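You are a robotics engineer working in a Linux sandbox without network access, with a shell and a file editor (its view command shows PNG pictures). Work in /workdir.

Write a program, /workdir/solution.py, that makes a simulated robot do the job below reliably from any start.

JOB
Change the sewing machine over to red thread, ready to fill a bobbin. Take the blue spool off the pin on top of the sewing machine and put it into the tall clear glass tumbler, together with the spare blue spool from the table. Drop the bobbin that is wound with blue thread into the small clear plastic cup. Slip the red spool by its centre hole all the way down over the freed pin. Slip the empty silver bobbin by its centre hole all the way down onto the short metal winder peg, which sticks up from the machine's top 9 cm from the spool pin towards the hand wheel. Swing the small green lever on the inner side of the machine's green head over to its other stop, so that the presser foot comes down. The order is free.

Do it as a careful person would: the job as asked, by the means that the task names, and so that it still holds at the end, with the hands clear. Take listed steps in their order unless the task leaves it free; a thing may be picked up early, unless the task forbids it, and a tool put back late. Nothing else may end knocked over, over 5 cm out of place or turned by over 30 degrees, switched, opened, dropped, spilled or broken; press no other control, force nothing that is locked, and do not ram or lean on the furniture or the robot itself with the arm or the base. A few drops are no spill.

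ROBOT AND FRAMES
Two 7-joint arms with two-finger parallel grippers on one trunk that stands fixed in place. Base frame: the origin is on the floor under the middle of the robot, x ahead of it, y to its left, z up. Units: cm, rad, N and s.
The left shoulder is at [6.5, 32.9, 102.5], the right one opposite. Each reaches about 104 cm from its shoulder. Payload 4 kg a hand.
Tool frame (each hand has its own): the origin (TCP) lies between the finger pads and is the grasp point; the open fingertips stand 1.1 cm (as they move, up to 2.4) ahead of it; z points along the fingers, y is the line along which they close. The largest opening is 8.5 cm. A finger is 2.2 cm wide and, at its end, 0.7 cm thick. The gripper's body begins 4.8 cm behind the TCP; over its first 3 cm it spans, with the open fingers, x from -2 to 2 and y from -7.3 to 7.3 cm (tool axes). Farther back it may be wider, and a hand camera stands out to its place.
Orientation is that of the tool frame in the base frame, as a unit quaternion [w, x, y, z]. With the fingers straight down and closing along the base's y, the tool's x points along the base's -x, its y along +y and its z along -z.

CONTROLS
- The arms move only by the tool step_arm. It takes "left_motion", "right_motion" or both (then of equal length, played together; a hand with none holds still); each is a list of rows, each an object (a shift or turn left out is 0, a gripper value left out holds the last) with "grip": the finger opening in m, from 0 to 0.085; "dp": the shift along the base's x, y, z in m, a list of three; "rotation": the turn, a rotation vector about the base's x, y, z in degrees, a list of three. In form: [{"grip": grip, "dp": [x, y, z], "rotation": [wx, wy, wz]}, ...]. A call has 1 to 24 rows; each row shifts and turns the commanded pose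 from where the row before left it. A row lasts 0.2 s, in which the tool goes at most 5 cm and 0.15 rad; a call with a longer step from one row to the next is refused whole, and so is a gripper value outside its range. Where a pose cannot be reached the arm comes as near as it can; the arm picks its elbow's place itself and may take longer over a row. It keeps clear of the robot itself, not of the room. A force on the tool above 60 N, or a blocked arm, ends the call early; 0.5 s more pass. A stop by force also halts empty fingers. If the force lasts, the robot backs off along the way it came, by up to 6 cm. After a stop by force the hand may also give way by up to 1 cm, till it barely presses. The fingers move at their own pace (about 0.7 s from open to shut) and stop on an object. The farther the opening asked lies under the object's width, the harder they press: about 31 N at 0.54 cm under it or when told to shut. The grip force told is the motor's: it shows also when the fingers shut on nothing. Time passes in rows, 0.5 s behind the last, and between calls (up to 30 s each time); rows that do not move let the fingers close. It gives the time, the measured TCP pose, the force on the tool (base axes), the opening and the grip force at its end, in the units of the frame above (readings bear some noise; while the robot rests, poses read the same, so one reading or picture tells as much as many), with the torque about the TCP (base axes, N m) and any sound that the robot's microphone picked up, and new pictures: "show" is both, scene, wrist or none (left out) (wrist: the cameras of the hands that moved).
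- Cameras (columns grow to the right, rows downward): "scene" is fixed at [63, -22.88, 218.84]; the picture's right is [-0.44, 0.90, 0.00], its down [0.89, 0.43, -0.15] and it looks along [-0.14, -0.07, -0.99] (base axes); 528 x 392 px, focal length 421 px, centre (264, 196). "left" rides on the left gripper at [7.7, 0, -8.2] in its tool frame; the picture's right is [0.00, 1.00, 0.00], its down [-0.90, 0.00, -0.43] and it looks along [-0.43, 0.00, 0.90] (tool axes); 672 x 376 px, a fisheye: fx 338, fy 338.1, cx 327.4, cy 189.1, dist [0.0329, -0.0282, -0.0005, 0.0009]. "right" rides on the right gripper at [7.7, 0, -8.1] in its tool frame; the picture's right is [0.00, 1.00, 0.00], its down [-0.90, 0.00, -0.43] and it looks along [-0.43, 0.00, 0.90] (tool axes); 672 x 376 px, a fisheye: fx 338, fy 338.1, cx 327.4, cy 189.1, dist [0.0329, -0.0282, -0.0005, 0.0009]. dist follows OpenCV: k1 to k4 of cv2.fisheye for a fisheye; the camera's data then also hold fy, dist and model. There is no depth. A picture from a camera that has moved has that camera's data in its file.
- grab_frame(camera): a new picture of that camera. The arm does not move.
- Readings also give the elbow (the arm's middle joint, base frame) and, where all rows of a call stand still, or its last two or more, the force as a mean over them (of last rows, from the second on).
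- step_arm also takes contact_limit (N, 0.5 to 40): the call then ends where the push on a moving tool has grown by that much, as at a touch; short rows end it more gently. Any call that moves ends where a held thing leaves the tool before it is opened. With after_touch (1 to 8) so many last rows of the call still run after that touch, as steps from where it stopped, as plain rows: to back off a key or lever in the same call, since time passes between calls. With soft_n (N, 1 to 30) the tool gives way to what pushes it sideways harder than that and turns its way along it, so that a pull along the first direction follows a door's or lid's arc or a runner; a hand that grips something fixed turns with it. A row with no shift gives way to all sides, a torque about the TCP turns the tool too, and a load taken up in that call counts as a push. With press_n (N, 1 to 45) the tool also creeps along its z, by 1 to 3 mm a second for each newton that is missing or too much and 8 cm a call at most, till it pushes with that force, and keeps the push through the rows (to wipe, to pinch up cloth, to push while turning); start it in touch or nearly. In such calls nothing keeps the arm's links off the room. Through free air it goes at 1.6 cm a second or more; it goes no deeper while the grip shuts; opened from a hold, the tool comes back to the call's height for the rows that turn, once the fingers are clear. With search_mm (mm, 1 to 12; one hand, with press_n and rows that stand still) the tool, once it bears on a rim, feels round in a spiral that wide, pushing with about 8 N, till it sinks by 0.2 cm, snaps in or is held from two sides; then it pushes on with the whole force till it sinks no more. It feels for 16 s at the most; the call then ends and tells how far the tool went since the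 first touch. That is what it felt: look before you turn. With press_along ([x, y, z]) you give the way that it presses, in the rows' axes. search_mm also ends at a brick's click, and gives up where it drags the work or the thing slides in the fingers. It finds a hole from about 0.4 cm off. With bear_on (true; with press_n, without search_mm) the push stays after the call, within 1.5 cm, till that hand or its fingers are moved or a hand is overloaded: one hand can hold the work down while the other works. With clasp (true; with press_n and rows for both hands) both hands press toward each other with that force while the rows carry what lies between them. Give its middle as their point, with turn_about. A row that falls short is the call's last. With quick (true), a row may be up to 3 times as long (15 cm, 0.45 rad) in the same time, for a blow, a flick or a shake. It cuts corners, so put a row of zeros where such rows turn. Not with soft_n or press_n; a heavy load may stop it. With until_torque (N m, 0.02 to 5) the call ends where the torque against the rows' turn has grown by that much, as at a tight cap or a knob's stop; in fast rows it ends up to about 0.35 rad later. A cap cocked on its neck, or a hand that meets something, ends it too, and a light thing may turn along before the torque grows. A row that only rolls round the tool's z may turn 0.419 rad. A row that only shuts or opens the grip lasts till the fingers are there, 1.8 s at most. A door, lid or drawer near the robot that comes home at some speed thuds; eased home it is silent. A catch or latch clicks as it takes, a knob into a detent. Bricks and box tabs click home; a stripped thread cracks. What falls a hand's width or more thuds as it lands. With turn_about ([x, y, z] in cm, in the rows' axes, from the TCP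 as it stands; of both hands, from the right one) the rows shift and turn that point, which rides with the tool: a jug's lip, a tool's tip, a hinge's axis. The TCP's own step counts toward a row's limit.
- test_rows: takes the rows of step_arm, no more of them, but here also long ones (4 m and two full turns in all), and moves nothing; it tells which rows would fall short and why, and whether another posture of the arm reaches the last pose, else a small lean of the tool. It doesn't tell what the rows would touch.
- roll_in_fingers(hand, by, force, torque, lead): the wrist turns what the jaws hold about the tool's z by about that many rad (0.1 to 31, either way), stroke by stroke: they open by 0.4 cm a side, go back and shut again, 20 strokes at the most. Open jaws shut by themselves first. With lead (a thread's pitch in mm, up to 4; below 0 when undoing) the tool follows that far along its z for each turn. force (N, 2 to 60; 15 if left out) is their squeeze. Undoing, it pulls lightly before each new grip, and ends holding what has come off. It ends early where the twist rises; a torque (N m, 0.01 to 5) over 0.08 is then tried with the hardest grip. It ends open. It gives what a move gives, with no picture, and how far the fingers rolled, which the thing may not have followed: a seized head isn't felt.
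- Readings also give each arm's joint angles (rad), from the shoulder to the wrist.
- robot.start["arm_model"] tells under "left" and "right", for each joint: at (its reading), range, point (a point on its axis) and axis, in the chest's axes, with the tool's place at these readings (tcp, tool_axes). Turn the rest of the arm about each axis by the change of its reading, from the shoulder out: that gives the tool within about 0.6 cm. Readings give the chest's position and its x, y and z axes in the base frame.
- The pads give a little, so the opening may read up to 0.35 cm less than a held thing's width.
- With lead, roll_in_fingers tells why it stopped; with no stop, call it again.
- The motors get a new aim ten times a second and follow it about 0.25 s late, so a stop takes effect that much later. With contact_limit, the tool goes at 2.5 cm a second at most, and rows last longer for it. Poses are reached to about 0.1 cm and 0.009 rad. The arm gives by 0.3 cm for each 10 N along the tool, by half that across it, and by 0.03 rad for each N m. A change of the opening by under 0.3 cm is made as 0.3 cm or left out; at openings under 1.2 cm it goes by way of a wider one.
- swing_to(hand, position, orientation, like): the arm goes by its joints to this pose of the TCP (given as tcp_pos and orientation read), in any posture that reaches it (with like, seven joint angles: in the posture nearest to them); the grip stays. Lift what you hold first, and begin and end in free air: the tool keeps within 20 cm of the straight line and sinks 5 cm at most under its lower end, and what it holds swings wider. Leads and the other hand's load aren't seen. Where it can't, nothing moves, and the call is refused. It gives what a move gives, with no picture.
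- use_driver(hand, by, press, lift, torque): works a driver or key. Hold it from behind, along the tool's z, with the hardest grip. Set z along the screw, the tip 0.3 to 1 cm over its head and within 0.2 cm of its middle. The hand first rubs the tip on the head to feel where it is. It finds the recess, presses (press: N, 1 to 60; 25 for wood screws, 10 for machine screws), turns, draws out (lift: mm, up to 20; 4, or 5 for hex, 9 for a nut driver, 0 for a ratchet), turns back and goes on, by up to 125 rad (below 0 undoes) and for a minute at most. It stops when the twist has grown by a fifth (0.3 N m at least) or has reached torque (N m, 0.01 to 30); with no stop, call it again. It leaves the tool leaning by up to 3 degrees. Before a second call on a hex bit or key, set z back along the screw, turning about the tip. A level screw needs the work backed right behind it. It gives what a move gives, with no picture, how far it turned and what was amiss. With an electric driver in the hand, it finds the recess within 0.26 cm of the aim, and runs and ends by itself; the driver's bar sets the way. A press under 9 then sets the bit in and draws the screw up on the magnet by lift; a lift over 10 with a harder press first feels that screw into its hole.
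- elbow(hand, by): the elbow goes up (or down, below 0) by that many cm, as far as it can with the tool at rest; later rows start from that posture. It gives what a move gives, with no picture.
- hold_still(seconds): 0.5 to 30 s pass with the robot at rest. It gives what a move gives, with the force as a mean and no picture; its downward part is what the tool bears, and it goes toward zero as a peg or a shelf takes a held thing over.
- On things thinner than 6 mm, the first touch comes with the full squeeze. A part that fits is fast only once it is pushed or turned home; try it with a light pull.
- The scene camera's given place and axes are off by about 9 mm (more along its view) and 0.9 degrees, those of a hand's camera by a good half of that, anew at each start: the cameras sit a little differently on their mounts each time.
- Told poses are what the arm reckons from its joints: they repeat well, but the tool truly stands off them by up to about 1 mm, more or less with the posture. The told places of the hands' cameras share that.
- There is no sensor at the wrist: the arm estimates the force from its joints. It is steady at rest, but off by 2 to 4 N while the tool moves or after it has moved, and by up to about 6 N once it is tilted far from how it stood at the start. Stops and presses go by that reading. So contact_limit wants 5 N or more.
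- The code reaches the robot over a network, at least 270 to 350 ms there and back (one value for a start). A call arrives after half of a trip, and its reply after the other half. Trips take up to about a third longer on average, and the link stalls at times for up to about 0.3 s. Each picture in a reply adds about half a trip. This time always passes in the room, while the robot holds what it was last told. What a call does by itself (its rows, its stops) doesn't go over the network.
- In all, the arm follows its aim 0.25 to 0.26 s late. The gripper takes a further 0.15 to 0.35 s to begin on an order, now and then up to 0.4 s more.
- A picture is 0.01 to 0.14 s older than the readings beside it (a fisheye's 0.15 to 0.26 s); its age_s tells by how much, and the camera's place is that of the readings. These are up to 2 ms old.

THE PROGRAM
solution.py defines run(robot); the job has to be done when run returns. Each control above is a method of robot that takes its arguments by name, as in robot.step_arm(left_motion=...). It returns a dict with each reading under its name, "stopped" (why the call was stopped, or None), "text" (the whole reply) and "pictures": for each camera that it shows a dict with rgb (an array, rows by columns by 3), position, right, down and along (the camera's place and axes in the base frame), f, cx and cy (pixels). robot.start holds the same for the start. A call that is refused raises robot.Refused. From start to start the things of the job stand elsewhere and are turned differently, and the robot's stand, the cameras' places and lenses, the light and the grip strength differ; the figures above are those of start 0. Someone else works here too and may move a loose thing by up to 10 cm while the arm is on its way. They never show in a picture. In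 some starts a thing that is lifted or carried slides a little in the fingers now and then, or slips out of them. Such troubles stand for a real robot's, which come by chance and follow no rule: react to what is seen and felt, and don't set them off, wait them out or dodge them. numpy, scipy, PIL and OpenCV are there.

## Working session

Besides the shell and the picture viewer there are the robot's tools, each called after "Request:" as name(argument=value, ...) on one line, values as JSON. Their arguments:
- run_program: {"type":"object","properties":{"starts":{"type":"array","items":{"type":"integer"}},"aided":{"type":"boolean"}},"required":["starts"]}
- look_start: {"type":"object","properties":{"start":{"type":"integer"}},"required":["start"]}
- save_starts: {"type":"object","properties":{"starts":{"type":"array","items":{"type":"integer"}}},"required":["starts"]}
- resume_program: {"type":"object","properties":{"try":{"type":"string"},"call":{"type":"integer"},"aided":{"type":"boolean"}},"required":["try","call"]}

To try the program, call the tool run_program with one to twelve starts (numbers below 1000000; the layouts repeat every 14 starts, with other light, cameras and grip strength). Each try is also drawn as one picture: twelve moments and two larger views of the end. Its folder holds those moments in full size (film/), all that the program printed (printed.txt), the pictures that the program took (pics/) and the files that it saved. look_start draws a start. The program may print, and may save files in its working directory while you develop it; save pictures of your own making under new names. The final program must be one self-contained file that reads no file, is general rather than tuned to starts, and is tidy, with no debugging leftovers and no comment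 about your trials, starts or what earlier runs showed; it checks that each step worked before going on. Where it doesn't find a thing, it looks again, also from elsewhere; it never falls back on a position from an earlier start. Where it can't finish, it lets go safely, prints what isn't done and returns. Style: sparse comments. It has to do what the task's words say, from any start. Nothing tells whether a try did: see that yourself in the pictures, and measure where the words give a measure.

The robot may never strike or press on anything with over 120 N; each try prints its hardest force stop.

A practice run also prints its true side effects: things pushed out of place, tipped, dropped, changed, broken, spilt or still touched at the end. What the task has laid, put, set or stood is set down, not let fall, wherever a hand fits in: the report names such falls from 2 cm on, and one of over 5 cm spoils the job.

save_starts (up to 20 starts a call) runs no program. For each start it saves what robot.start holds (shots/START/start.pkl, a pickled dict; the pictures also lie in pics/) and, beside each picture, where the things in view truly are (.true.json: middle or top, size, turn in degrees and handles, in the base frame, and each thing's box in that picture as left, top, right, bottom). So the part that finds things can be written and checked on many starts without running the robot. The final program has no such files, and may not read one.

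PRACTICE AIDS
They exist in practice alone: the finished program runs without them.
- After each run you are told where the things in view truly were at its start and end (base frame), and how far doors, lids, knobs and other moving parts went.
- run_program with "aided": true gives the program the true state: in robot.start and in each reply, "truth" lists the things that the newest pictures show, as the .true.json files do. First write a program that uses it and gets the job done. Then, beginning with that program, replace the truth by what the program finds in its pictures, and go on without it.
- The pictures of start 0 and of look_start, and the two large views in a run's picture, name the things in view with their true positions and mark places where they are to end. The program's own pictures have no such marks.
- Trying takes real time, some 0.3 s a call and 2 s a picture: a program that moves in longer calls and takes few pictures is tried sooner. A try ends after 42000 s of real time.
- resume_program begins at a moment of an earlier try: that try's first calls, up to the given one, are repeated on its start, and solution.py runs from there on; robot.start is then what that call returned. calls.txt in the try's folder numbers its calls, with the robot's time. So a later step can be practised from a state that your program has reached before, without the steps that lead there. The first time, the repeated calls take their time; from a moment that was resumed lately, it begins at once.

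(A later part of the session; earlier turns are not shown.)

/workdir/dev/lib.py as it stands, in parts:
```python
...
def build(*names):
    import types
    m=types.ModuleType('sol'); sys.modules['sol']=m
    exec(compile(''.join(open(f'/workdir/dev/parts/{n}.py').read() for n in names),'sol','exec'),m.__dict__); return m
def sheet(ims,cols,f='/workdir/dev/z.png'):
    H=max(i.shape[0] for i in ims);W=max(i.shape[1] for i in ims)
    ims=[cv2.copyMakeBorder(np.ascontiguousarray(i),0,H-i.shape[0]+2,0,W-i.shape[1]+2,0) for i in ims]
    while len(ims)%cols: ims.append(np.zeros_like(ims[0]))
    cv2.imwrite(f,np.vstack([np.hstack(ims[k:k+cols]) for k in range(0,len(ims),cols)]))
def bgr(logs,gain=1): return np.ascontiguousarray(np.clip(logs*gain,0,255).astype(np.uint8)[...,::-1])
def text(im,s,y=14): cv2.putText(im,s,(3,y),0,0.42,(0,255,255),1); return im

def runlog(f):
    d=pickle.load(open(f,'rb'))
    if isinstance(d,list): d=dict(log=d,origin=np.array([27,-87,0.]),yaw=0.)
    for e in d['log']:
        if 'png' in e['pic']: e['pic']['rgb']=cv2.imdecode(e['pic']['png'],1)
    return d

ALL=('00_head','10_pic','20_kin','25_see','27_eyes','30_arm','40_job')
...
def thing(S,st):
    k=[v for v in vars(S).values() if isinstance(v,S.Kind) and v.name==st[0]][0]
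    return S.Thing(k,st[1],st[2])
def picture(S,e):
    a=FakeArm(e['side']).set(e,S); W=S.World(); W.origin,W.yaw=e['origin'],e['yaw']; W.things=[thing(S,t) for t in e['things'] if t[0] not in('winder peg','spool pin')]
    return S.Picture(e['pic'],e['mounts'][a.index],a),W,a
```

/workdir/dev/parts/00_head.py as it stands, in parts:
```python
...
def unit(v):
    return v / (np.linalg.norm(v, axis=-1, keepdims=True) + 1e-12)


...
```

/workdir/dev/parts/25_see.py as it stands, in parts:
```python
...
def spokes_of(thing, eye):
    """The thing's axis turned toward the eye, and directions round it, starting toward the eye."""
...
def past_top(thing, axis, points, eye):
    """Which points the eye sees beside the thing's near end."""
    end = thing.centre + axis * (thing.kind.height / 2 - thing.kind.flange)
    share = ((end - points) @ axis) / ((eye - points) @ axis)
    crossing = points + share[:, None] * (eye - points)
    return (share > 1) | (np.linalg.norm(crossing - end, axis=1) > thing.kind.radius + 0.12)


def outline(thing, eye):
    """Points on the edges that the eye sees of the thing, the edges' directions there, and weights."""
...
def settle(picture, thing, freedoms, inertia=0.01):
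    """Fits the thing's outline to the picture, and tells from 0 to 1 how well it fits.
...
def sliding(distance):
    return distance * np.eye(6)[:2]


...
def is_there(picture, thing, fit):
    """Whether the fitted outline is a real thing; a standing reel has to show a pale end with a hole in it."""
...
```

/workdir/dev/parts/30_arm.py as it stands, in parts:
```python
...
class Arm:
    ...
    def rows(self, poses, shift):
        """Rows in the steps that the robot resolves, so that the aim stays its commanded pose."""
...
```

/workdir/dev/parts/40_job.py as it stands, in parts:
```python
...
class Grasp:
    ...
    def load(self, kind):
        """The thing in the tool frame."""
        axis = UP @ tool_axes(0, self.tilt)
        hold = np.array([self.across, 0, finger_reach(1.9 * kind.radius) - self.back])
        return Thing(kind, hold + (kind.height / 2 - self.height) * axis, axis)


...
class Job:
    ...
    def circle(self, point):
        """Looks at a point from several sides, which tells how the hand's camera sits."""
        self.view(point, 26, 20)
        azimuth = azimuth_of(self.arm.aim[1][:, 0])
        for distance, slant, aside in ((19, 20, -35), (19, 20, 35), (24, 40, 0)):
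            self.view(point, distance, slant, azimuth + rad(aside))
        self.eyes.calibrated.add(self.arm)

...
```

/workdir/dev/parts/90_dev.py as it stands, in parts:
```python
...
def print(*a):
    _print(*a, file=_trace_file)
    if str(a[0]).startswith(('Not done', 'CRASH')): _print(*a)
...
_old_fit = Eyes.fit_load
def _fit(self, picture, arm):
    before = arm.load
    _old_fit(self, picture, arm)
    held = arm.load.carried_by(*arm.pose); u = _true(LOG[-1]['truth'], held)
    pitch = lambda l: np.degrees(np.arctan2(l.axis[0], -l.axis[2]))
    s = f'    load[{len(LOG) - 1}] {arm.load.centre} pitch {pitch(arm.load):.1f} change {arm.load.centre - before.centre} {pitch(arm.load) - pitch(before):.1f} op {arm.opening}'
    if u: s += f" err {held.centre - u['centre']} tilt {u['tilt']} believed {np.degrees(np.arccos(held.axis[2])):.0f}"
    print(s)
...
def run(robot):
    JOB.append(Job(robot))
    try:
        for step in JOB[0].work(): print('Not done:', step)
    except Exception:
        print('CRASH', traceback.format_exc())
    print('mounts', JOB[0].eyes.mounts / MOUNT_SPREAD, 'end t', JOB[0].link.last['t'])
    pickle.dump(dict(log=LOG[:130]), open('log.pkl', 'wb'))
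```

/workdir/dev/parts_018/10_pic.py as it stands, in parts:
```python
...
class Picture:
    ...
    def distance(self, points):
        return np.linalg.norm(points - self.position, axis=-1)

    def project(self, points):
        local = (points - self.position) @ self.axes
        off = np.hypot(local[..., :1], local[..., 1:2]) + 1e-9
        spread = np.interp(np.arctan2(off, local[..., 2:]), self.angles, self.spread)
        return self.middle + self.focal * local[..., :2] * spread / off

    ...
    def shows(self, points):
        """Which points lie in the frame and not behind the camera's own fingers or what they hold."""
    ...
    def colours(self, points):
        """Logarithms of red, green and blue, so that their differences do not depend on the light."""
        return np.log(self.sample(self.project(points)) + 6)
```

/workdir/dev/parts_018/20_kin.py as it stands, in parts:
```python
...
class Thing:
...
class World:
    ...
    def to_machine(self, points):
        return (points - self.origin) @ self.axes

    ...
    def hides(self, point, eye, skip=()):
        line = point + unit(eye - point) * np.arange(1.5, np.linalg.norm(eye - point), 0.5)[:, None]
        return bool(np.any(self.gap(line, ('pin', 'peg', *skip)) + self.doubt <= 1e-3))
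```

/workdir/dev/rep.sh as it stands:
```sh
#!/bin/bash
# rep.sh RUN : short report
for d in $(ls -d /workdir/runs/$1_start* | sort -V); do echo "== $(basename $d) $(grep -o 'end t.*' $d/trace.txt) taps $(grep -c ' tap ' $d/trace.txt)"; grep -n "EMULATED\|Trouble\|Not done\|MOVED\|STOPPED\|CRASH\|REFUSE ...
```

Request:
run_program(starts=[15,18,20,24,26,27], aided=true)

```text
start 15: the program ran to its end; ended at 283 s after 173 calls; force stops 0; side effects: red spool is still touched; picture: runs/021_start15/film.png
truly, at the start (base frame, cm): thread spool middle [80.6, -42.4, 111.5], turned 135.0 degrees; tumbler middle [64.6, -8.3, 84.6], turned 132.0 degrees; thread spool middle [78.8, -4.8, 82.5], turned 161.0 degrees; bobbin middle [88.4, -3.5, 80.6], turned 135.0 degrees; dosing cup middle [84.5, 3.5, 82.6], turned 65.0 degrees; thread spool middle [54.7, -18.6, 82.5], turned -88.0 degrees; bobbin middle [61.6, -15.8, 80.6], turned -40.0 degrees; bobbin winder top [73.2, -47.0, 109.4], turned -135.0 degrees; presser foot lever middle [84.0, -27.8, 97.7], turned to 50.0 degrees (shut 0.0, open 50.0); thimble middle [42.4, -35.4, 81.0], turned 135.0 degrees; sewing machine speed dial middle [66.7, -42.0, 99.0], turned to 55.0 degrees (shut 0.0, open 110.0); sewing machine power switch middle [64.6, -44.1, 90.5], turned to -0.0 degrees (shut 0.0, open 50.0); sewing machine hand wheel middle [66.9, -53.3, 102.5], turned to -0.0 degrees (shut 0.0, open 360.0); bobbin winder slider middle [73.5, -42.6, 109.8], slid to 0.0 (shut 0.0, open 2.0); bobbin winder spindle middle [73.2, -47.0, 109.7], turned to 0.0 degrees (shut 0.0, open 360.0)
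truly, at the end (base frame, cm): thread spool middle [65.8, -8.8, 83.7], turned 127.0 degrees; tumbler middle [64.4, -8.2, 84.6], turned 135.0 degrees; thread spool middle [63.0, -7.5, 83.7], turned -179.0 degrees; bobbin middle [88.4, -3.5, 80.6], turned 135.0 degrees; dosing cup middle [84.5, 3.5, 82.6], turned 65.0 degrees; thread spool middle [80.6, -42.4, 111.5], turned 60.0 degrees; spool pin top [80.6, -42.4, 109.1], turned -135.0 degrees; bobbin middle [61.6, -15.8, 80.6], turned -40.0 degrees; bobbin winder top [73.2, -47.0, 109.4], turned -135.0 degrees; presser foot lever middle [84.0, -27.8, 97.7], turned to 49.8 degrees (shut 0.0, open 50.0); bobbin winder slider middle [73.5, -42.6, 109.8], slid to 0.0 (shut 0.0, open 2.0); bobbin winder spindle middle [73.2, -47.0, 109.7], turned to 0.0 degrees (shut 0.0, open 360.0); sewing machine middle [82.6, -31.6, 96.7], turned -135.0 degrees; sewing machine speed dial middle [66.7, -42.0, 99.0], turned to 55.0 degrees (shut 0.0, open 110.0); sewing machine hand wheel middle [66.9, -53.3, 102.5], turned to -0.0 degrees (shut 0.0, open 360.0); sewing machine run button middle [87.8, -22.7, 98.5], slid to -0.0 (shut 0.0, open 0.3)
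truly, parts that move: presser foot lever turns from 0 (shut) to 50 (open) degrees: 50 at the start, 49.8 to 50 on the way, 49.8 at the end; sewing machine speed dial turns from 0 (shut) to 110 (open) degrees: 55 at the start, 55 to 55 on the way, 55 at the end; sewing machine power switch turns from 0 (shut) to 50 (open) degrees: -0 at the start, -0 to -0 on the way, -0 at the end; sewing machine hand wheel turns from 0 (shut) to 360 (open) degrees: -0 at the start, -0 to -0 on the way, -0 at the end; bobbin winder slider slides from 0 (shut) to 20 (open) mm: 0 at the start, 0 to 0 on the way, 0 at the end; bobbin winder spindle turns from 0 (shut) to 360 (open) degrees: 0 at the start, 0 to 0 on the way, 0 at the end; sewing machine run button slides from 0 (shut) to 3 (open) mm: -0 at the start, -0 to -0 on the way, -0 at the end; needle drawer slides from 0 (shut) to 336 (open) mm: 0 at the start, 0 to 0 on the way, 0 at the end
CRASH Traceback (most recent call last):
  File "solution.py", line 1836, in run
    for step in JOB[0].work(): print('Not done:', step)
                ~~~~~~~~~~~^^
  File "solution.py", line 1323, in work
    if name in steps and not self.held and self.attempt(steps[name]):
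                                           ~~~~~~~~~~~~^^^^^^^^^^^^^
  File "solution.py", line 1330, in attempt
    step()
    ~~~~^^
  File "solution.py", line 1799, in wrapped
    r = old(self, *a, **k)
  File "solution.py", line 1643, in mount_spool
    self.thread(self.red, self.pin, PIN_TOP, clearance=0.09)
    ~~~~~~~~~~~^^^^^^^^^^^^^^^^^^^^^^^^^^^^^^^^^^^^^^^^^^^^^
  File "solution.py", line 1660, in thread
    eyes.fit_load(eyes.take(arm), arm, proof=0.03)
    ~~~~~~~~~~~~~^^^^^^^^^^^^^^^^^^^^^^^^^^^^^^^^^
TypeError: _fit() got an unexpected keyword argument 'proof'

start 18: the program ran to its end; ended at 307 s after 173 calls; force stops 0; side effects: red spool is still touched; picture: runs/021_start18/film.png
truly, at the start (base frame, cm): thread spool middle [47.0, -57.0, 111.5], turned 90.0 degrees; tumbler middle [63.7, -22.8, 84.6], turned 169.0 degrees; thread spool middle [72.0, -24.5, 82.5], turned 80.0 degrees; bobbin middle [83.9, -26.7, 80.6], turned -144.0 degrees; dosing cup middle [88.2, -43.0, 82.6], turned -64.0 degrees; thread spool middle [44.2, -22.6, 82.5], turned -134.0 degrees; spool pin top [47.0, -57.0, 109.1], turned 180.0 degrees; bobbin middle [50.0, -29.4, 80.6], turned 167.0 degrees; bobbin winder top [38.5, -55.0, 109.4], turned 180.0 degrees; presser foot lever middle [59.7, -49.1, 97.7], turned to 50.0 degrees (shut 0.0, open 50.0); sewing machine hand wheel middle [29.6, -55.0, 102.5], turned to -0.0 degrees (shut 0.0, open 360.0); sewing machine plug middle [25.0, -83.7, 100.0], turned -180.0 degrees; bobbin winder spindle middle [38.5, -55.0, 109.7], turned to 0.0 degrees (shut 0.0, open 360.0); bobbin winder slider middle [41.8, -52.1, 109.8], slid to 0.0 (shut 0.0, open 2.0); sewing machine speed dial middle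 [37.5, -46.9, 99.0], turned to 55.0 degrees (shut 0.0, open 110.0); sewing machine cord middle [28.2, -76.4, 84.1]
truly, at the end (base frame, cm): thread spool middle [65.3, -23.3, 83.7], turned 165.0 degrees; tumbler middle [63.7, -22.8, 84.6], turned 170.0 degrees; thread spool middle [62.2, -22.4, 83.7], turned 86.0 degrees; bobbin middle [83.9, -26.7, 80.6], turned -144.0 degrees; dosing cup middle [88.2, -43.0, 82.6], turned -64.0 degrees; thread spool middle [47.0, -57.1, 111.5], turned -151.0 degrees; spool pin top [47.0, -57.0, 109.1], turned -180.0 degrees; bobbin middle [50.0, -29.4, 80.6], turned 167.0 degrees; bobbin winder top [38.5, -55.0, 109.4], turned -180.0 degrees; presser foot lever middle [59.7, -49.1, 97.7], turned to 49.9 degrees (shut 0.0, open 50.0); bobbin winder slider middle [41.8, -52.1, 109.8], slid to 0.0 (shut 0.0, open 2.0); bobbin winder spindle middle [38.5, -55.0, 109.7], turned to -0.0 degrees (shut 0.0, open 360.0); sewing machine middle [56.0, -50.8, 96.7], turned -180.0 degrees; sewing machine speed dial middle [37.5, -46.9, 99.0], turned to 55.0 degrees (shut 0.0, open 110.0); sewing machine hand wheel middle [29.6, -55.0, 102.5], turned to 0.0 degrees (shut 0.0, open 360.0); sewing machine run button middle [66.0, -48.1, 98.5], slid to -0.0 (shut 0.0, open 0.3)
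truly, parts that move: presser foot lever turns from 0 (shut) to 50 (open) degrees: 50 at the start, 49.9 to 50 on the way, 49.9 at the end; sewing machine hand wheel turns from 0 (shut) to 360 (open) degrees: -0 at the start, -0 to -0 on the way, 0 at the end; bobbin winder spindle turns from 0 (shut) to 360 (open) degrees: 0 at the start, 0 to 0 on the way, -0 at the end; bobbin winder slider slides from 0 (shut) to 20 (open) mm: 0 at the start, 0 to 0 on the way, 0 at the end; sewing machine speed dial turns from 0 (shut) to 110 (open) degrees: 55 at the start, 55 to 55 on the way, 55 at the end; sewing machine power switch turns from 0 (shut) to 50 (open) degrees: -0 at the start, -0 to -0 on the way, -0 at the end; sewing machine run button slides from 0 (shut) to 3 (open) mm: -0 at the start, -0 to -0 on the way, -0 at the end; needle drawer slides from 0 (shut) to 336 (open) mm: 0 at the start, 0 to 0 on the way, 0 at the end
CRASH Traceback (most recent call last):
  File "solution.py", line 1836, in run
    for step in JOB[0].work(): print('Not done:', step)
                ~~~~~~~~~~~^^
  File "solution.py", line 1323, in work
    if name in steps and not self.held and self.attempt(steps[name]):
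                                           ~~~~~~~~~~~~^^^^^^^^^^^^^
  File "solution.py", line 1330, in attempt
    step()
    ~~~~^^
  File "solution.py", line 1799, in wrapped
    r = old(self, *a, **k)
  File "solution.py", line 1643, in mount_spool
    self.thread(self.red, self.pin, PIN_TOP, clearance=0.09)
    ~~~~~~~~~~~^^^^^^^^^^^^^^^^^^^^^^^^^^^^^^^^^^^^^^^^^^^^^
  File "solution.py", line 1660, in thread
    eyes.fit_load(eyes.take(arm), arm, proof=0.03)
    ~~~~~~~~~~~~~^^^^^^^^^^^^^^^^^^^^^^^^^^^^^^^^^
TypeError: _fit() got an unexpected keyword argument 'proof'

start 20: the program ran to its end; ended at 277 s after 157 calls; force stops 0; side effects: red spool is still touched; picture: runs/021_start20/film.png
truly, at the start (base frame, cm): thread spool middle [87.0, 27.0, 111.5], turned 180.0 degrees; tumbler middle [53.0, 40.7, 84.6], turned 85.0 degrees; thread spool middle [62.7, 58.5, 82.5], turned 3.0 degrees; bobbin middle [66.8, 65.1, 80.6], turned 83.0 degrees; dosing cup middle [73.1, 67.9, 82.6], turned -119.0 degrees; thread spool middle [58.6, 26.8, 82.5], turned -163.0 degrees; spool pin top [87.0, 27.0, 109.1], turned -90.0 degrees; bobbin middle [59.1, 33.7, 80.6], turned -144.0 degrees; bobbin winder top [85.0, 18.5, 109.4], turned -90.0 degrees; presser foot lever middle [79.1, 39.7, 97.7], turned to 50.0 degrees (shut 0.0, open 50.0); sewing machine speed dial middle [76.9, 17.5, 99.0], turned to 55.0 degrees (shut 0.0, open 110.0); sewing machine run button middle [78.1, 46.0, 98.5], slid to -0.0 (shut 0.0, open 0.3)
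truly, at the end (base frame, cm): thread spool middle [59.2, 30.9, 81.3], turned -122.0 degrees; tumbler middle [53.0, 40.7, 84.6], turned 85.0 degrees; bobbin middle [66.8, 65.1, 80.6], turned 83.0 degrees; dosing cup middle [73.1, 67.9, 82.6], turned -119.0 degrees; thread spool middle [87.1, 27.0, 111.5], turned -30.0 degrees; spool pin top [87.0, 27.0, 109.1], turned -90.0 degrees; bobbin middle [57.7, 36.2, 80.6], turned -145.0 degrees; bobbin winder top [85.0, 18.5, 109.4], turned -90.0 degrees; presser foot lever middle [79.1, 39.7, 97.7], turned to 49.8 degrees (shut 0.0, open 50.0); bobbin winder slider middle [82.1, 21.8, 109.8], slid to 0.0 (shut 0.0, open 2.0); bobbin winder spindle middle [85.0, 18.5, 109.7], turned to 0.0 degrees (shut 0.0, open 360.0); sewing machine middle [80.7, 36.0, 96.7], turned -90.0 degrees; sewing machine speed dial middle [76.9, 17.5, 99.0], turned to 55.0 degrees (shut 0.0, open 110.0); sewing machine hand wheel middle [85.0, 9.6, 102.5], turned to -0.0 degrees (shut 0.0, open 360.0); sewing machine run button middle [78.1, 46.0, 98.5], slid to -0.0 (shut 0.0, open 0.3); sewing machine needle bar middle [82.0, 45.5, 92.7], slid to -0.0 (shut 0.0, open 1.4)
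truly, parts that move: presser foot lever turns from 0 (shut) to 50 (open) degrees: 50 at the start, 49.8 to 50 on the way, 49.8 at the end; sewing machine speed dial turns from 0 (shut) to 110 (open) degrees: 55 at the start, 55 to 55 on the way, 55 at the end; sewing machine run button slides from 0 (shut) to 3 (open) mm: -0 at the start, -0 to -0 on the way, -0 at the end; bobbin winder slider slides from 0 (shut) to 20 (open) mm: 0 at the start, 0 to 0 on the way, 0 at the end; bobbin winder spindle turns from 0 (shut) to 360 (open) degrees: 0 at the start, 0 to 0 on the way, 0 at the end; sewing machine hand wheel turns from 0 (shut) to 360 (open) degrees: -0 at the start, -0 to -0 on the way, -0 at the end; sewing machine power switch turns from 0 (shut) to 50 (open) degrees: -0 at the start, -0 to -0 on the way, -0 at the end; needle drawer slides from 0 (shut) to 336 (open) mm: 0 at the start, 0 to 0 on the way, 0 at the end
CRASH Traceback (most recent call last):
  File "solution.py", line 1836, in run
    for step in JOB[0].work(): print('Not done:', step)
                ~~~~~~~~~~~^^
  File "solution.py", line 1323, in work
    if name in steps and not self.held and self.attempt(steps[name]):
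                                           ~~~~~~~~~~~~^^^^^^^^^^^^^
  File "solution.py", line 1330, in attempt
    step()
    ~~~~^^
  File "solution.py", line 1799, in wrapped
    r = old(self, *a, **k)
  File "solution.py", line 1643, in mount_spool
    self.thread(self.red, self.pin, PIN_TOP, clearance=0.09)
    ~~~~~~~~~~~^^^^^^^^^^^^^^^^^^^^^^^^^^^^^^^^^^^^^^^^^^^^^
  File "solution.py", line 1660, in thread
    eyes.fit_load(eyes.take(arm), arm, proof=0.03)
    ~~~~~~~~~~~~~^^^^^^^^^^^^^^^^^^^^^^^^^^^^^^^^^
TypeError: _fit() got an unexpected keyword argument 'proof'

start 24: the program ran to its end; ended at 665 s after 302 calls; force stops 0; side effects: red spool is still touched; picture: runs/021_start24/film.png
truly, at the start (base frame, cm): thread spool middle [80.6, -14.1, 111.5], turned 135.0 degrees; tumbler middle [68.7, 15.4, 84.6], turned 153.0 degrees; thread spool middle [76.5, 30.8, 82.5], turned -54.0 degrees; bobbin middle [88.4, 29.4, 80.6], turned -130.0 degrees; dosing cup middle [99.0, 26.2, 82.6], turned 51.0 degrees; thread spool middle [51.5, 3.0, 82.5], turned -108.0 degrees; spool pin top [80.6, -14.1, 109.1], turned -135.0 degrees; bobbin middle [63.6, 5.6, 80.6], turned -4.0 degrees; bobbin winder top [73.2, -18.7, 109.4], turned -135.0 degrees; presser foot lever middle [84.0, 0.4, 97.7], turned to 50.0 degrees (shut 0.0, open 50.0); sewing machine hand wheel middle [66.9, -25.1, 102.5], turned to -0.0 degrees (shut 0.0, open 360.0); sewing machine speed dial middle [66.7, -13.7, 99.0], turned to 55.0 degrees (shut 0.0, open 110.0); bobbin winder spindle middle [73.2, -18.7, 109.7], turned to 0.0 degrees (shut 0.0, open 360.0); sewing machine power switch middle [64.6, -15.8, 90.5], turned to -0.0 degrees (shut 0.0,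 open 50.0); bobbin winder slider middle [73.5, -14.4, 109.8], slid to 0.0 (shut 0.0, open 2.0); thimble middle [42.4, -7.1, 81.0], turned 135.0 degrees
truly, at the end (base frame, cm): thread spool middle [67.1, 14.7, 86.3], turned 150.0 degrees; tumbler middle [68.7, 15.4, 84.6], turned 153.0 degrees; thread spool middle [68.5, 15.3, 82.5], turned 23.0 degrees; bobbin middle [88.4, 29.4, 80.6], turned -130.0 degrees; dosing cup middle [99.0, 26.2, 82.6], turned 51.0 degrees; thread spool middle [80.6, -14.2, 111.5], turned -165.0 degrees; spool pin top [80.6, -14.1, 109.1], turned -135.0 degrees; bobbin middle [63.6, 5.6, 80.6], turned -4.0 degrees; presser foot lever middle [84.0, 0.4, 97.7], turned to 49.9 degrees (shut 0.0, open 50.0); bobbin winder spindle middle [73.2, -18.7, 109.7], turned to -0.0 degrees (shut 0.0, open 360.0); sewing machine middle [82.6, -3.4, 96.7], turned -135.0 degrees; sewing machine speed dial middle [66.7, -13.7, 99.0], turned to 55.0 degrees (shut 0.0, open 110.0); sewing machine hand wheel middle [66.9, -25.1, 102.5], turned to 0.0 degrees (shut 0.0, open 360.0); sewing machine run button middle [87.8, 5.6, 98.5], slid to -0.0 (shut 0.0, open 0.3); sewing machine power switch middle [64.6, -15.8, 90.5], turned to -0.0 degrees (shut 0.0, open 50.0); sewing machine needle bar middle [90.2, 2.5, 92.7], slid to -0.0 (shut 0.0, open 1.4)
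truly, parts that move: presser foot lever turns from 0 (shut) to 50 (open) degrees: 50 at the start, 49.9 to 50 on the way, 49.9 at the end; sewing machine hand wheel turns from 0 (shut) to 360 (open) degrees: -0 at the start, -0 to -0 on the way, 0 at the end; sewing machine speed dial turns from 0 (shut) to 110 (open) degrees: 55 at the start, 55 to 55 on the way, 55 at the end; bobbin winder spindle turns from 0 (shut) to 360 (open) degrees: 0 at the start, 0 to 0 on the way, -0 at the end; sewing machine power switch turns from 0 (shut) to 50 (open) degrees: -0 at the start, -0 to -0 on the way, -0 at the end; bobbin winder slider slides from 0 (shut) to 20 (open) mm: 0 at the start, 0 to 0 on the way, 0 at the end; sewing machine run button slides from 0 (shut) to 3 (open) mm: -0 at the start, -0 to -0 on the way, -0 at the end; bobbin cover slides from 0 (shut) to 36 (open) mm: 0 at the start, 0 to 0 on the way, 0 at the end
CRASH Traceback (most recent call last):
  File "solution.py", line 1836, in run
    for step in JOB[0].work(): print('Not done:', step)
                ~~~~~~~~~~~^^
  File "solution.py", line 1323, in work
    if name in steps and not self.held and self.attempt(steps[name]):
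                                           ~~~~~~~~~~~~^^^^^^^^^^^^^
  File "solution.py", line 1330, in attempt
    step()
    ~~~~^^
  File "solution.py", line 1799, in wrapped
    r = old(self, *a, **k)
  File "solution.py", line 1643, in mount_spool
    self.thread(self.red, self.pin, PIN_TOP, clearance=0.09)
    ~~~~~~~~~~~^^^^^^^^^^^^^^^^^^^^^^^^^^^^^^^^^^^^^^^^^^^^^
  File "solution.py", line 1660, in thread
    eyes.fit_load(eyes.take(arm), arm, proof=0.03)
    ~~~~~~~~~~~~~^^^^^^^^^^^^^^^^^^^^^^^^^^^^^^^^^
TypeError: _fit() got an unexpected keyword argument 'proof'

start 26: the program ran to its end; ended at 363 s after 206 calls; force stops 0; side effects: red spool is still touched; picture: runs/021_start26/film.png
truly, at the start (base frame, cm): thread spool middle [47.0, -57.0, 111.5], turned 90.0 degrees; tumbler middle [60.5, -25.3, 84.6], turned 138.0 degrees; thread spool middle [74.6, -29.0, 82.5], turned -88.0 degrees; bobbin middle [78.9, -32.8, 80.6], turned 112.0 degrees; dosing cup middle [86.8, -39.4, 82.6], turned 63.0 degrees; thread spool middle [40.7, -26.5, 82.5], turned -130.0 degrees; spool pin top [47.0, -57.0, 109.1], turned 180.0 degrees; bobbin middle [49.0, -33.7, 80.6], turned 115.0 degrees; bobbin winder top [38.5, -55.0, 109.4], turned 180.0 degrees; presser foot lever middle [59.7, -49.1, 97.7], turned to 50.0 degrees (shut 0.0, open 50.0); sewing machine hand wheel middle [29.6, -55.0, 102.5], turned to -0.0 degrees (shut 0.0, open 360.0); sewing machine plug middle [25.0, -83.7, 100.0], turned -180.0 degrees; bobbin winder spindle middle [38.5, -55.0, 109.7], turned to 0.0 degrees (shut 0.0, open 360.0); bobbin winder slider middle [41.8, -52.1, 109.8], slid to 0.0 (shut 0.0, open 2.0); sewing machine speed dial middle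 [37.5, -46.9, 99.0], turned to 55.0 degrees (shut 0.0, open 110.0); sewing machine cord middle [28.2, -76.4, 84.1]
truly, at the end (base frame, cm): thread spool middle [61.4, -26.4, 83.7], turned 123.0 degrees; tumbler middle [60.5, -25.3, 84.6], turned 139.0 degrees; thread spool middle [59.6, -24.0, 83.7], turned -116.0 degrees; bobbin middle [78.9, -32.8, 80.6], turned 112.0 degrees; dosing cup middle [86.8, -39.4, 82.6], turned 63.0 degrees; thread spool middle [47.0, -56.9, 111.5], turned 163.0 degrees; spool pin top [47.0, -57.0, 109.1], turned -180.0 degrees; bobbin middle [49.0, -33.7, 80.6], turned 115.0 degrees; bobbin winder top [38.5, -55.0, 109.4], turned -180.0 degrees; presser foot lever middle [59.7, -49.1, 97.7], turned to 49.9 degrees (shut 0.0, open 50.0); bobbin winder slider middle [41.8, -52.1, 109.8], slid to 0.0 (shut 0.0, open 2.0); bobbin winder spindle middle [38.5, -55.0, 109.7], turned to -0.0 degrees (shut 0.0, open 360.0); sewing machine middle [56.0, -50.8, 96.7], turned -180.0 degrees; sewing machine speed dial middle [37.5, -46.9, 99.0], turned to 55.0 degrees (shut 0.0, open 110.0); sewing machine hand wheel middle [29.6, -55.0, 102.5], turned to 0.0 degrees (shut 0.0, open 360.0); sewing machine run button middle [66.0, -48.1, 98.5], slid to -0.0 (shut 0.0, open 0.3)
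truly, parts that move: presser foot lever turns from 0 (shut) to 50 (open) degrees: 50 at the start, 49.9 to 50 on the way, 49.9 at the end; sewing machine hand wheel turns from 0 (shut) to 360 (open) degrees: -0 at the start, -0 to -0 on the way, 0 at the end; bobbin winder spindle turns from 0 (shut) to 360 (open) degrees: 0 at the start, 0 to 0 on the way, -0 at the end; bobbin winder slider slides from 0 (shut) to 20 (open) mm: 0 at the start, 0 to 0 on the way, 0 at the end; sewing machine speed dial turns from 0 (shut) to 110 (open) degrees: 55 at the start, 55 to 55 on the way, 55 at the end; sewing machine power switch turns from 0 (shut) to 50 (open) degrees: -0 at the start, -0 to -0 on the way, -0 at the end; sewing machine run button slides from 0 (shut) to 3 (open) mm: -0 at the start, -0 to -0 on the way, -0 at the end; needle drawer slides from 0 (shut) to 336 (open) mm: 0 at the start, 0 to 0 on the way, 0 at the end
CRASH Traceback (most recent call last):
  File "solution.py", line 1836, in run
    for step in JOB[0].work(): print('Not done:', step)
                ~~~~~~~~~~~^^
  File "solution.py", line 1323, in work
    if name in steps and not self.held and self.attempt(steps[name]):
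                                           ~~~~~~~~~~~~^^^^^^^^^^^^^
  File "solution.py", line 1330, in attempt
    step()
    ~~~~^^
  File "solution.py", line 1799, in wrapped
    r = old(self, *a, **k)
  File "solution.py", line 1643, in mount_spool
    self.thread(self.red, self.pin, PIN_TOP, clearance=0.09)
    ~~~~~~~~~~~^^^^^^^^^^^^^^^^^^^^^^^^^^^^^^^^^^^^^^^^^^^^^
  File "solution.py", line 1660, in thread
    eyes.fit_load(eyes.take(arm), arm, proof=0.03)
    ~~~~~~~~~~~~~^^^^^^^^^^^^^^^^^^^^^^^^^^^^^^^^^
TypeError: _fit() got an unexpected keyword argument 'proof'

start 27: the program ran to its end; ended at 569 s after 251 calls; force stops 0; side effects: red spool is still touched; picture: runs/021_start27/film.png
truly, at the start (base frame, cm): thread spool middle [87.7, -21.2, 111.5], turned 135.0 degrees; tumbler middle [75.9, 14.1, 84.6], turned 149.0 degrees; thread spool middle [85.5, 18.6, 82.5], turned 148.0 degrees; bobbin middle [97.6, 19.4, 80.6], turned -147.0 degrees; dosing cup middle [89.9, 27.0, 82.6], turned -93.0 degrees; thread spool middle [61.8, -2.7, 82.5], turned 63.0 degrees; spool pin top [87.7, -21.2, 109.1], turned -135.0 degrees; bobbin middle [72.8, -1.0, 80.6], turned -108.0 degrees; bobbin winder top [80.3, -25.8, 109.4], turned -135.0 degrees; presser foot lever middle [91.1, -6.6, 97.7], turned to 50.0 degrees (shut 0.0, open 50.0); sewing machine hand wheel middle [73.9, -32.1, 102.5], turned to -0.0 degrees (shut 0.0, open 360.0); thimble middle [49.5, -14.1, 81.0], turned 135.0 degrees; sewing machine speed dial middle [73.8, -20.8, 99.0], turned to 55.0 degrees (shut 0.0, open 110.0); sewing machine power switch middle [71.7, -22.9, 90.5], turned to -0.0 degrees (shut 0.0, open 50.0); bobbin winder spindle middle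 [80.3, -25.8, 109.7], turned to 0.0 degrees (shut 0.0, open 360.0); bobbin winder slider middle [80.5, -21.4, 109.8], slid to 0.0 (shut 0.0, open 2.0)
truly, at the end (base frame, cm): thread spool middle [76.3, 14.4, 87.5], turned 162.0 degrees; tumbler middle [75.9, 14.1, 84.6], turned 149.0 degrees; thread spool middle [76.3, 15.3, 83.7], turned -172.0 degrees; bobbin middle [97.6, 19.4, 80.6], turned -147.0 degrees; dosing cup middle [89.9, 27.0, 82.6], turned -93.0 degrees; thread spool middle [87.7, -21.3, 111.5], turned 33.0 degrees; spool pin top [87.7, -21.2, 109.1], turned -135.0 degrees; bobbin middle [72.8, -1.0, 80.6], turned -108.0 degrees; presser foot lever middle [91.1, -6.6, 97.7], turned to 49.9 degrees (shut 0.0, open 50.0); sewing machine middle [89.6, -10.4, 96.7], turned -135.0 degrees; sewing machine speed dial middle [73.8, -20.8, 99.0], turned to 55.0 degrees (shut 0.0, open 110.0); sewing machine hand wheel middle [73.9, -32.1, 102.5], turned to -0.0 degrees (shut 0.0, open 360.0); sewing machine run button middle [94.8, -1.5, 98.5], slid to -0.0 (shut 0.0, open 0.3); sewing machine power switch middle [71.7, -22.9, 90.5], turned to -0.0 degrees (shut 0.0, open 50.0); sewing machine needle bar middle [97.2, -4.6, 92.7], slid to -0.0 (shut 0.0, open 1.4); presser foot middle [98.2, -5.6, 90.2], slid to 1.2 (shut 0.0, open 1.2)
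truly, parts that move: presser foot lever turns from 0 (shut) to 50 (open) degrees: 50 at the start, 49.9 to 50 on the way, 49.9 at the end; sewing machine hand wheel turns from 0 (shut) to 360 (open) degrees: -0 at the start, -0 to -0 on the way, -0 at the end; sewing machine speed dial turns from 0 (shut) to 110 (open) degrees: 55 at the start, 55 to 55 on the way, 55 at the end; sewing machine power switch turns from 0 (shut) to 50 (open) degrees: -0 at the start, -0 to -0 on the way, -0 at the end; bobbin winder spindle turns from 0 (shut) to 360 (open) degrees: 0 at the start, 0 to 0 on the way, 0 at the end; bobbin winder slider slides from 0 (shut) to 20 (open) mm: 0 at the start, 0 to 0 on the way, 0 at the end; needle drawer slides from 0 (shut) to 336 (open) mm: 0 at the start, 0 to 0 on the way, 0 at the end; sewing machine run button slides from 0 (shut) to 3 (open) mm: -0 at the start, -0 to -0 on the way, -0 at the end
CRASH Traceback (most recent call last):
  File "solution.py", line 1836, in run
    for step in JOB[0].work(): print('Not done:', step)
                ~~~~~~~~~~~^^
  File "solution.py", line 1323, in work
    if name in steps and not self.held and self.attempt(steps[name]):
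                                           ~~~~~~~~~~~~^^^^^^^^^^^^^
  File "solution.py", line 1330, in attempt
    step()
    ~~~~^^
  File "solution.py", line 1799, in wrapped
    r = old(self, *a, **k)
  File "solution.py", line 1643, in mount_spool
    self.thread(self.red, self.pin, PIN_TOP, clearance=0.09)
    ~~~~~~~~~~~^^^^^^^^^^^^^^^^^^^^^^^^^^^^^^^^^^^^^^^^^^^^^
  File "solution.py", line 1660, in thread
    eyes.fit_load(eyes.take(arm), arm, proof=0.03)
    ~~~~~~~~~~~~~^^^^^^^^^^^^^^^^^^^^^^^^^^^^^^^^^
TypeError: _fit() got an unexpected keyword argument 'proof'
```

```bash
cd /workdir/dev; python3 - <<'E'
s=open('parts/90_dev.py').read()
s=s.replace("def _fit(self, picture, arm):","def _fit(self, picture, arm, **k):").replace("_old_fit(self, picture, arm)","_old_fit(self, picture, arm, **k)").replace("print('CRASH', traceback.format_exc())","print('CRASH', traceback.format_exc()[-500:])")
open('parts/90_dev.py','w').write(s)
E
./rep.sh 021 30 | grep -v "CRASH\|TypeError\|^[0-9]*:lose\|Trouble: the .* left the fingers" | cut -c1-150
```

```text
== 021_start15 end t 282.1 taps 3
24:EMULATED SLIP blue spool [25.07 28.05 97.99] op 0.0
88:EMULATED SLIP red spool [-1.16 35.79 92.99] op 0.0
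95:shift_aside red spool   t 180.8
144:    for step in JOB[0].work(): print('Not done:', step)
== 021_start18 end t 306.7 taps 2
47:   SOUND heard: thud t 106.3
48:EMULATED SLIP blue spool [ -0.59  20.18 120.31] op 0.0
57:shift_aside blue spool   t 116.2
101:   MOVED blue bobbin [-1.74  0.16  0.  ]
105:EMULATED SLIP red spool [-2.63 35.13 93.05] op 0.0
116:   MOVED blue bobbin [ 1.74 -0.15  0.  ]
145:    for step in JOB[0].work(): print('Not done:', step)
== 021_start20 end t 276.0 taps 2
28:EMULATED SLIP blue spool [31.56 24.3  97.97] op 0.0
63:   SOUND heard: thud t 134.9
64:EMULATED SLIP blue spool [  0.11  20.29 119.77] op 0.0
71:shift_aside blue spool   t 140.1
80:Trouble: no grasp suits the blue spool
87:   MOVED empty bobbin [-1.54  2.46  0.  ]
89:   MOVED red spool [-5.94 -0.9   0.  ]
95:   SOUND heard: thud t 172.4
96:EMULATED SLIP red spool [ -0.19  20.29 107.59] op 0.0
103:shift_aside red spool   t 177.4
150:    for step in JOB[0].work(): print('Not done:', step)
== 021_start24 end t 664.6 taps 2
41:EMULATED SLIP blue spool [12.49 30.06 97.11] op 0.0
98:   MOVED empty bobbin [24.76 23.82  0.  ]
125:EMULATED SLIP blue spool [11.29 29.72 92.36] op 0.0
168:   MOVED blue bobbin [-1.63 -1.18  0.  ]
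171:   MOVED blue bobbin [1.63 1.05 0.  ]
199:Trouble: the spool is not in the tumbler
209:EMULATED SLIP red spool [-8.89 33.3  93.02] op 0.0
216:shift_aside red spool   t 552.9
221:   MOVED blue bobbin [-2.09 -2.2   0.  ]
264:    for step in JOB[0].work(): print('Not done:', step)
== 021_start26 end t 362.4 taps 3
26:   SOUND heard: thud t 60.8
27:EMULATED SLIP blue spool [21.11 30.79 99.98] op 0.0
62:   SOUND heard: thud t 135.0
63:EMULATED SLIP blue spool [ -0.63  12.44 120.3 ] op 0.0
70:shift_aside blue spool   t 140.1
117:   SOUND heard: thud t 255.6
118:EMULATED SLIP red spool [ -5.46  28.28 102.17] op 0.0
125:shift_aside red spool   t 262.3
174:    for step in JOB[0].work(): print('Not done:', step)
== 021_start27 end t 568.0 taps 2
37:EMULATED SLIP blue spool [13.09 35.16 98.48] op 0.0
115:EMULATED SLIP blue spool [13.2  32.01 96.1 ] op 0.0
188:EMULATED SLIP red spool [-6.01 31.42 91.5 ] op 0.0
226:    for step in JOB[0].work(): print('Not done:', step)
```

```bash
cd /workdir/dev; sed -n 28,46p ../runs/021_start20/trace.txt | cut -c1-170; sed -n 64,84p ../runs/021_start20/trace.txt | cut -c1-170; sed -n 97,98p ../runs/021_start24/trace.txt | cut -c1-200; python3 - <<'E'
from lib import *
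import re
S=build(*ALL); ims=[]
def idx(s,line):
    t=open(f'/workdir/runs/021_start{s}/trace.txt').read().split('\n')
    for l in t[line-1::-1]:
        m=re.match(r'  \[(\d+)\]',l)
        if m: return int(m.group(1))
for s,line in ((20,71),(24,98),(24,168),(18,101)):
    L=runlog(f'/workdir/runs/021_start{s}/log.pkl')['log']; k=idx(s,line); e=L[k]
    P,W,a=picture(S,e); im=bgr(P.rgb)
    for t in [thing(S,t) for t in L[k+1]['things']]:
        pts,_,w=S.outline(t,P.position)
        for u in P.project(pts[w>0])[::2]:
            if np.abs(u).max()<2000: cv2.circle(im,tuple(int(x) for x in u),0,(0,255,0),-1)
    ims.append(text(im,f'{s} {k}'))
sheet(ims,2)
E
```

```text
EMULATED SLIP blue spool [31.56 24.3  97.97] op 0.0
Trouble: the blue spool left the fingers
recover t 60.8
lose blue spool t 60.8
stow blue spool t 61.9
    reach left az 0 q [ 0.3   0.87  0.01  1.22  0.9   1.49 -2.15] cpu0.1
  [14] t65 stow.search.view l cpu0.5: cup[ 0.08 -0.01] blue_bobbin[0.11 0.01] blue_spool[0.06 0.04] yaw 44.8
    choose ([('l', 20), ('l', 10), ('l', 29), ('l', 36), ('l', 43), ('l', 52)], ('left', 20)) cpu0.7
pick blue spool left tilt20 t 64.8
    reach left az -40 q [-0.67  0.64 -0.63  1.43  0.7   0.99 -1.03] cpu0.3
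  [15] t71 _pick.pick.approach l cpu0.7: blue_bobbin[0.15 0.03] blue_spool[0.12 0.02] yaw 44.6
  [16] t74 _pick.pick.approach l cpu0.8: blue_bobbin[0.15 0.02] blue_spool[ 0.12 -0.03] yaw 44.6
    feel False left [-0.04 -0.02  0.01] cpu0.0
    load[17] [-1.28  0.09  3.78] pitch 20.0 change [0.06 0.09 0.02] 0.0 op 2.88 err [0.21 0.05 0.06] tilt 0 believed 0
    reach left az -45 q [-0.57  0.39 -0.77  1.73  0.5   1.05 -1.16] cpu0.2
    load[18] [-1.26  0.11  3.78] pitch 20.0 change [0.01 0.02 0.01] 0.0 op 2.88 err [ 0.19 -0.03  0.05] tilt 8 believed 8
  [18] t85 stow.lower_spool.approach l cpu0.6: tumbler[ 0.13 -0.09] red_spool[ 0.17 -0.1 ] empty_bobbin[ 0.14 -0.07] yaw 44.6
    count_spools (0, None) cpu0.1
    load[19] [-1.32  0.12  3.76] pitch 20.0 change [-0.06  0.01 -0.02] -0.0 op 2.88 err [0.24 0.01 0.11] tilt 8 believed 8
EMULATED SLIP blue spool [  0.11  20.29 119.77] op 0.0
Trouble: the blue spool left the fingers
recover t 136.4
lose blue spool t 136.4
stow blue spool t 137.5
    reach left az -135 q [-1.42  1.23 -1.56  1.94  0.79  0.54  0.58] cpu0.1
  [25] t140 stow.search.view l cpu1.3: red_spool[ 0.13 -0.07] blue_spool[ 0.11 -0.09] yaw 44.9
shift_aside blue spool   t 140.1
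    choose ([('l', 68), ('l', 78), ('l', 88), ('r', 68), ('r', 78), ('r', 88)], None) cpu0.2
    choose ([('l', 68), ('l', 78), ('l', 88)], None) cpu0.1
    choose ([('l', 68), ('l', 78), ('l', 88)], None) cpu0.1
    choose ([('l', 68), ('l', 78), ('l', 88), ('r', 68), ('r', 78), ('r', 88)], None) cpu0.2
    choose ([('l', 68), ('l', 78), ('l', 88), ('r', 68), ('r', 78), ('r', 88)], None) cpu0.2
    choose ([('l', 68), ('l', 78), ('l', 88)], None) cpu0.1
    choose ([('l', 68), ('l', 78), ('l', 88), ('r', 68), ('r', 78), ('r', 88)], None) cpu0.2
    choose ([('l', 68), ('l', 78), ('l', 88)], None) cpu0.1
Trouble: no grasp suits the blue spool
recover t 140.1
mount_spool t 144.4
    choose ([('l', 45), ('l', 56)], ('left', 45)) cpu0.3
pick red spool left tilt45 t 144.4
  [44] t240 stow.search.view l cpu3.1: cup[0.04 0.06] empty_bobbin[0.   0.09] yaw 0.1
   MOVED empty bobbin [24.76 23.82  0.  ]
```

View /workdir/dev/z.png

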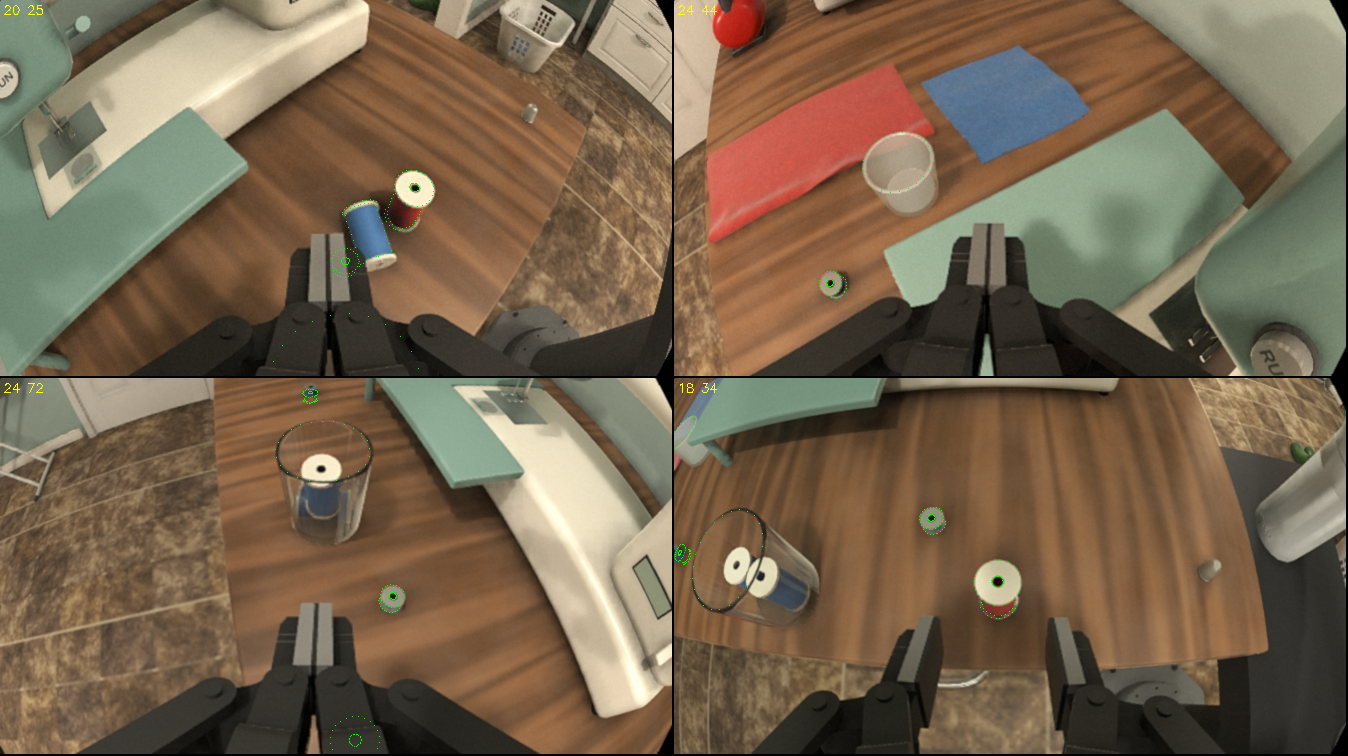

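```bash
cd /workdir/dev; cat > d9.py <<'E'
from lib import *
S=build(*ALL); rows=[]
for f in sorted(glob.glob('/workdir/runs/01[678]_start*/log.pkl')+glob.glob('/workdir/runs/021_start*/log.pkl')):
    L=pickle.load(open(f,'rb'))['log']; ref=None
    for k,e in enumerate(L):
        if not e['truth'] or e['side']=='scene' or k<6: continue
        e['pic']['rgb']=cv2.imdecode(e['pic']['png'],1)
        P,W,a=picture(S,e)
        for t in e['truth']:
            c=np.array(t.get('centre',[0,0,0]))
            if t['name']=='bobbin' and abs(c[2]-80.6)<0.1 and P.distance(c)<48:
                x=W.to_machine(c)[0]
                if 17<x<24: continue
                known=[u for u in W.things if 'bobbin' in u.kind.name and np.linalg.norm(u.centre-c)<0.6]
                if not known or '021_start24' in f and 44<k<75: continue
                th,fit=S.settle(P,S.Thing(S.BLUE_BOBBIN,c),S.sliding(0.4))
                if not S.is_there(P,th,fit) or W.hides(th.top,P.position,known): continue
                kind,eye=th.kind,P.position
                axis,spokes=S.spokes_of(th,eye)
                lengths = np.linspace(-1, 1, 9)[:, None, None] * (kind.height / 2 - kind.flange - 0.15)
                side = (th.centre + lengths * axis + 0.87 * kind.radius * spokes[np.arange(-5, 6)]).reshape(-1, 3)
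                side = side[S.past_top(th, axis, side, eye) & P.shows(side)]
                if len(side)<15: continue
                col=P.colours(side); r,g,b=np.median(col,0)
                face=np.median(P.colours(th.top+0.68*1.05*spokes),0)
                rows.append((known[0].kind.name=='blue bobbin',np.degrees(np.arccos(S.unit(eye-th.centre)[2])),P.distance(c),b-r,np.percentile(col[:,2]-col[:,0],80),face[2]-face[0],len(side)))
    del L
R=np.array(rows); pickle.dump(R,open('rows.pkl','wb'))
for lo,hi in((20,30),(30,34),(34,38),(38,45),(45,55),(55,80)):
  for d0,d1 in((0,35),(35,48)):
    s=f'{lo}-{hi} d{d1}'
    for blue in(1,0):
        m=(R[:,0]==blue)&(R[:,1]>=lo)&(R[:,1]<hi)&(R[:,2]>=d0)&(R[:,2]<d1)
        if m.any(): s+=f"  {'B' if blue else 'E'} n{m.sum()} med {np.percentile(R[m,3],[0,50,100])} rel {np.percentile(R[m,3]-R[m,5],[0,50,100])}"
    print(s)
E
python3 d9.py
```

```text
20-30 d35  B n34 med [-0.09  0.48  0.63] rel [0.17 0.61 0.79]  E n54 med [-0.29 -0.19 -0.06] rel [-0.1  -0.02  0.04]
20-30 d48  B n1 med [0.22 0.22 0.22] rel [0.35 0.35 0.35]  E n5 med [-0.2  -0.18 -0.15] rel [-0.08 -0.03 -0.02]
30-34 d35  B n20 med [0.36 0.54 0.61] rel [0.53 0.64 0.81]  E n32 med [-0.31 -0.18 -0.06] rel [-0.08 -0.03  0.03]
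30-34 d48  B n8 med [-0.02  0.01  0.55] rel [0.16 0.2  0.7 ]  E n3 med [-0.29 -0.28 -0.15] rel [-0.05 -0.02 -0.02]
34-38 d35  B n23 med [0.42 0.59 0.76] rel [0.55 0.73 0.8 ]  E n23 med [-0.33 -0.21 -0.07] rel [-0.25 -0.05  0.02]
34-38 d48  E n3 med [-0.19 -0.17 -0.16] rel [-0.05 -0.02 -0.01]
38-45 d35  B n19 med [0.3  0.53 0.65] rel [0.48 0.74 0.82]  E n19 med [-0.31 -0.21 -0.15] rel [-0.12 -0.06  0.02]
38-45 d48  B n51 med [0.29 0.5  0.75] rel [0.53 0.68 0.86]  E n24 med [-0.37 -0.18 -0.06] rel [-0.09 -0.03  0.02]
45-55 d35  B n5 med [0.45 0.53 0.61] rel [0.57 0.64 0.83]  E n15 med [-0.28 -0.19 -0.16] rel [-0.09 -0.06  0.01]
45-55 d48  B n40 med [0.4  0.51 0.73] rel [0.52 0.71 0.84]  E n20 med [-0.34 -0.18 -0.11] rel [-0.11  0.    0.06]
55-80 d35  B n2 med [0.58 0.59 0.61] rel [0.72 0.74 0.75]  E n7 med [-0.3  -0.26 -0.21] rel [-0.07 -0.04 -0.02]
55-80 d48  B n13 med [-0.06  0.46  0.6 ] rel [0.16 0.67 0.76]
```

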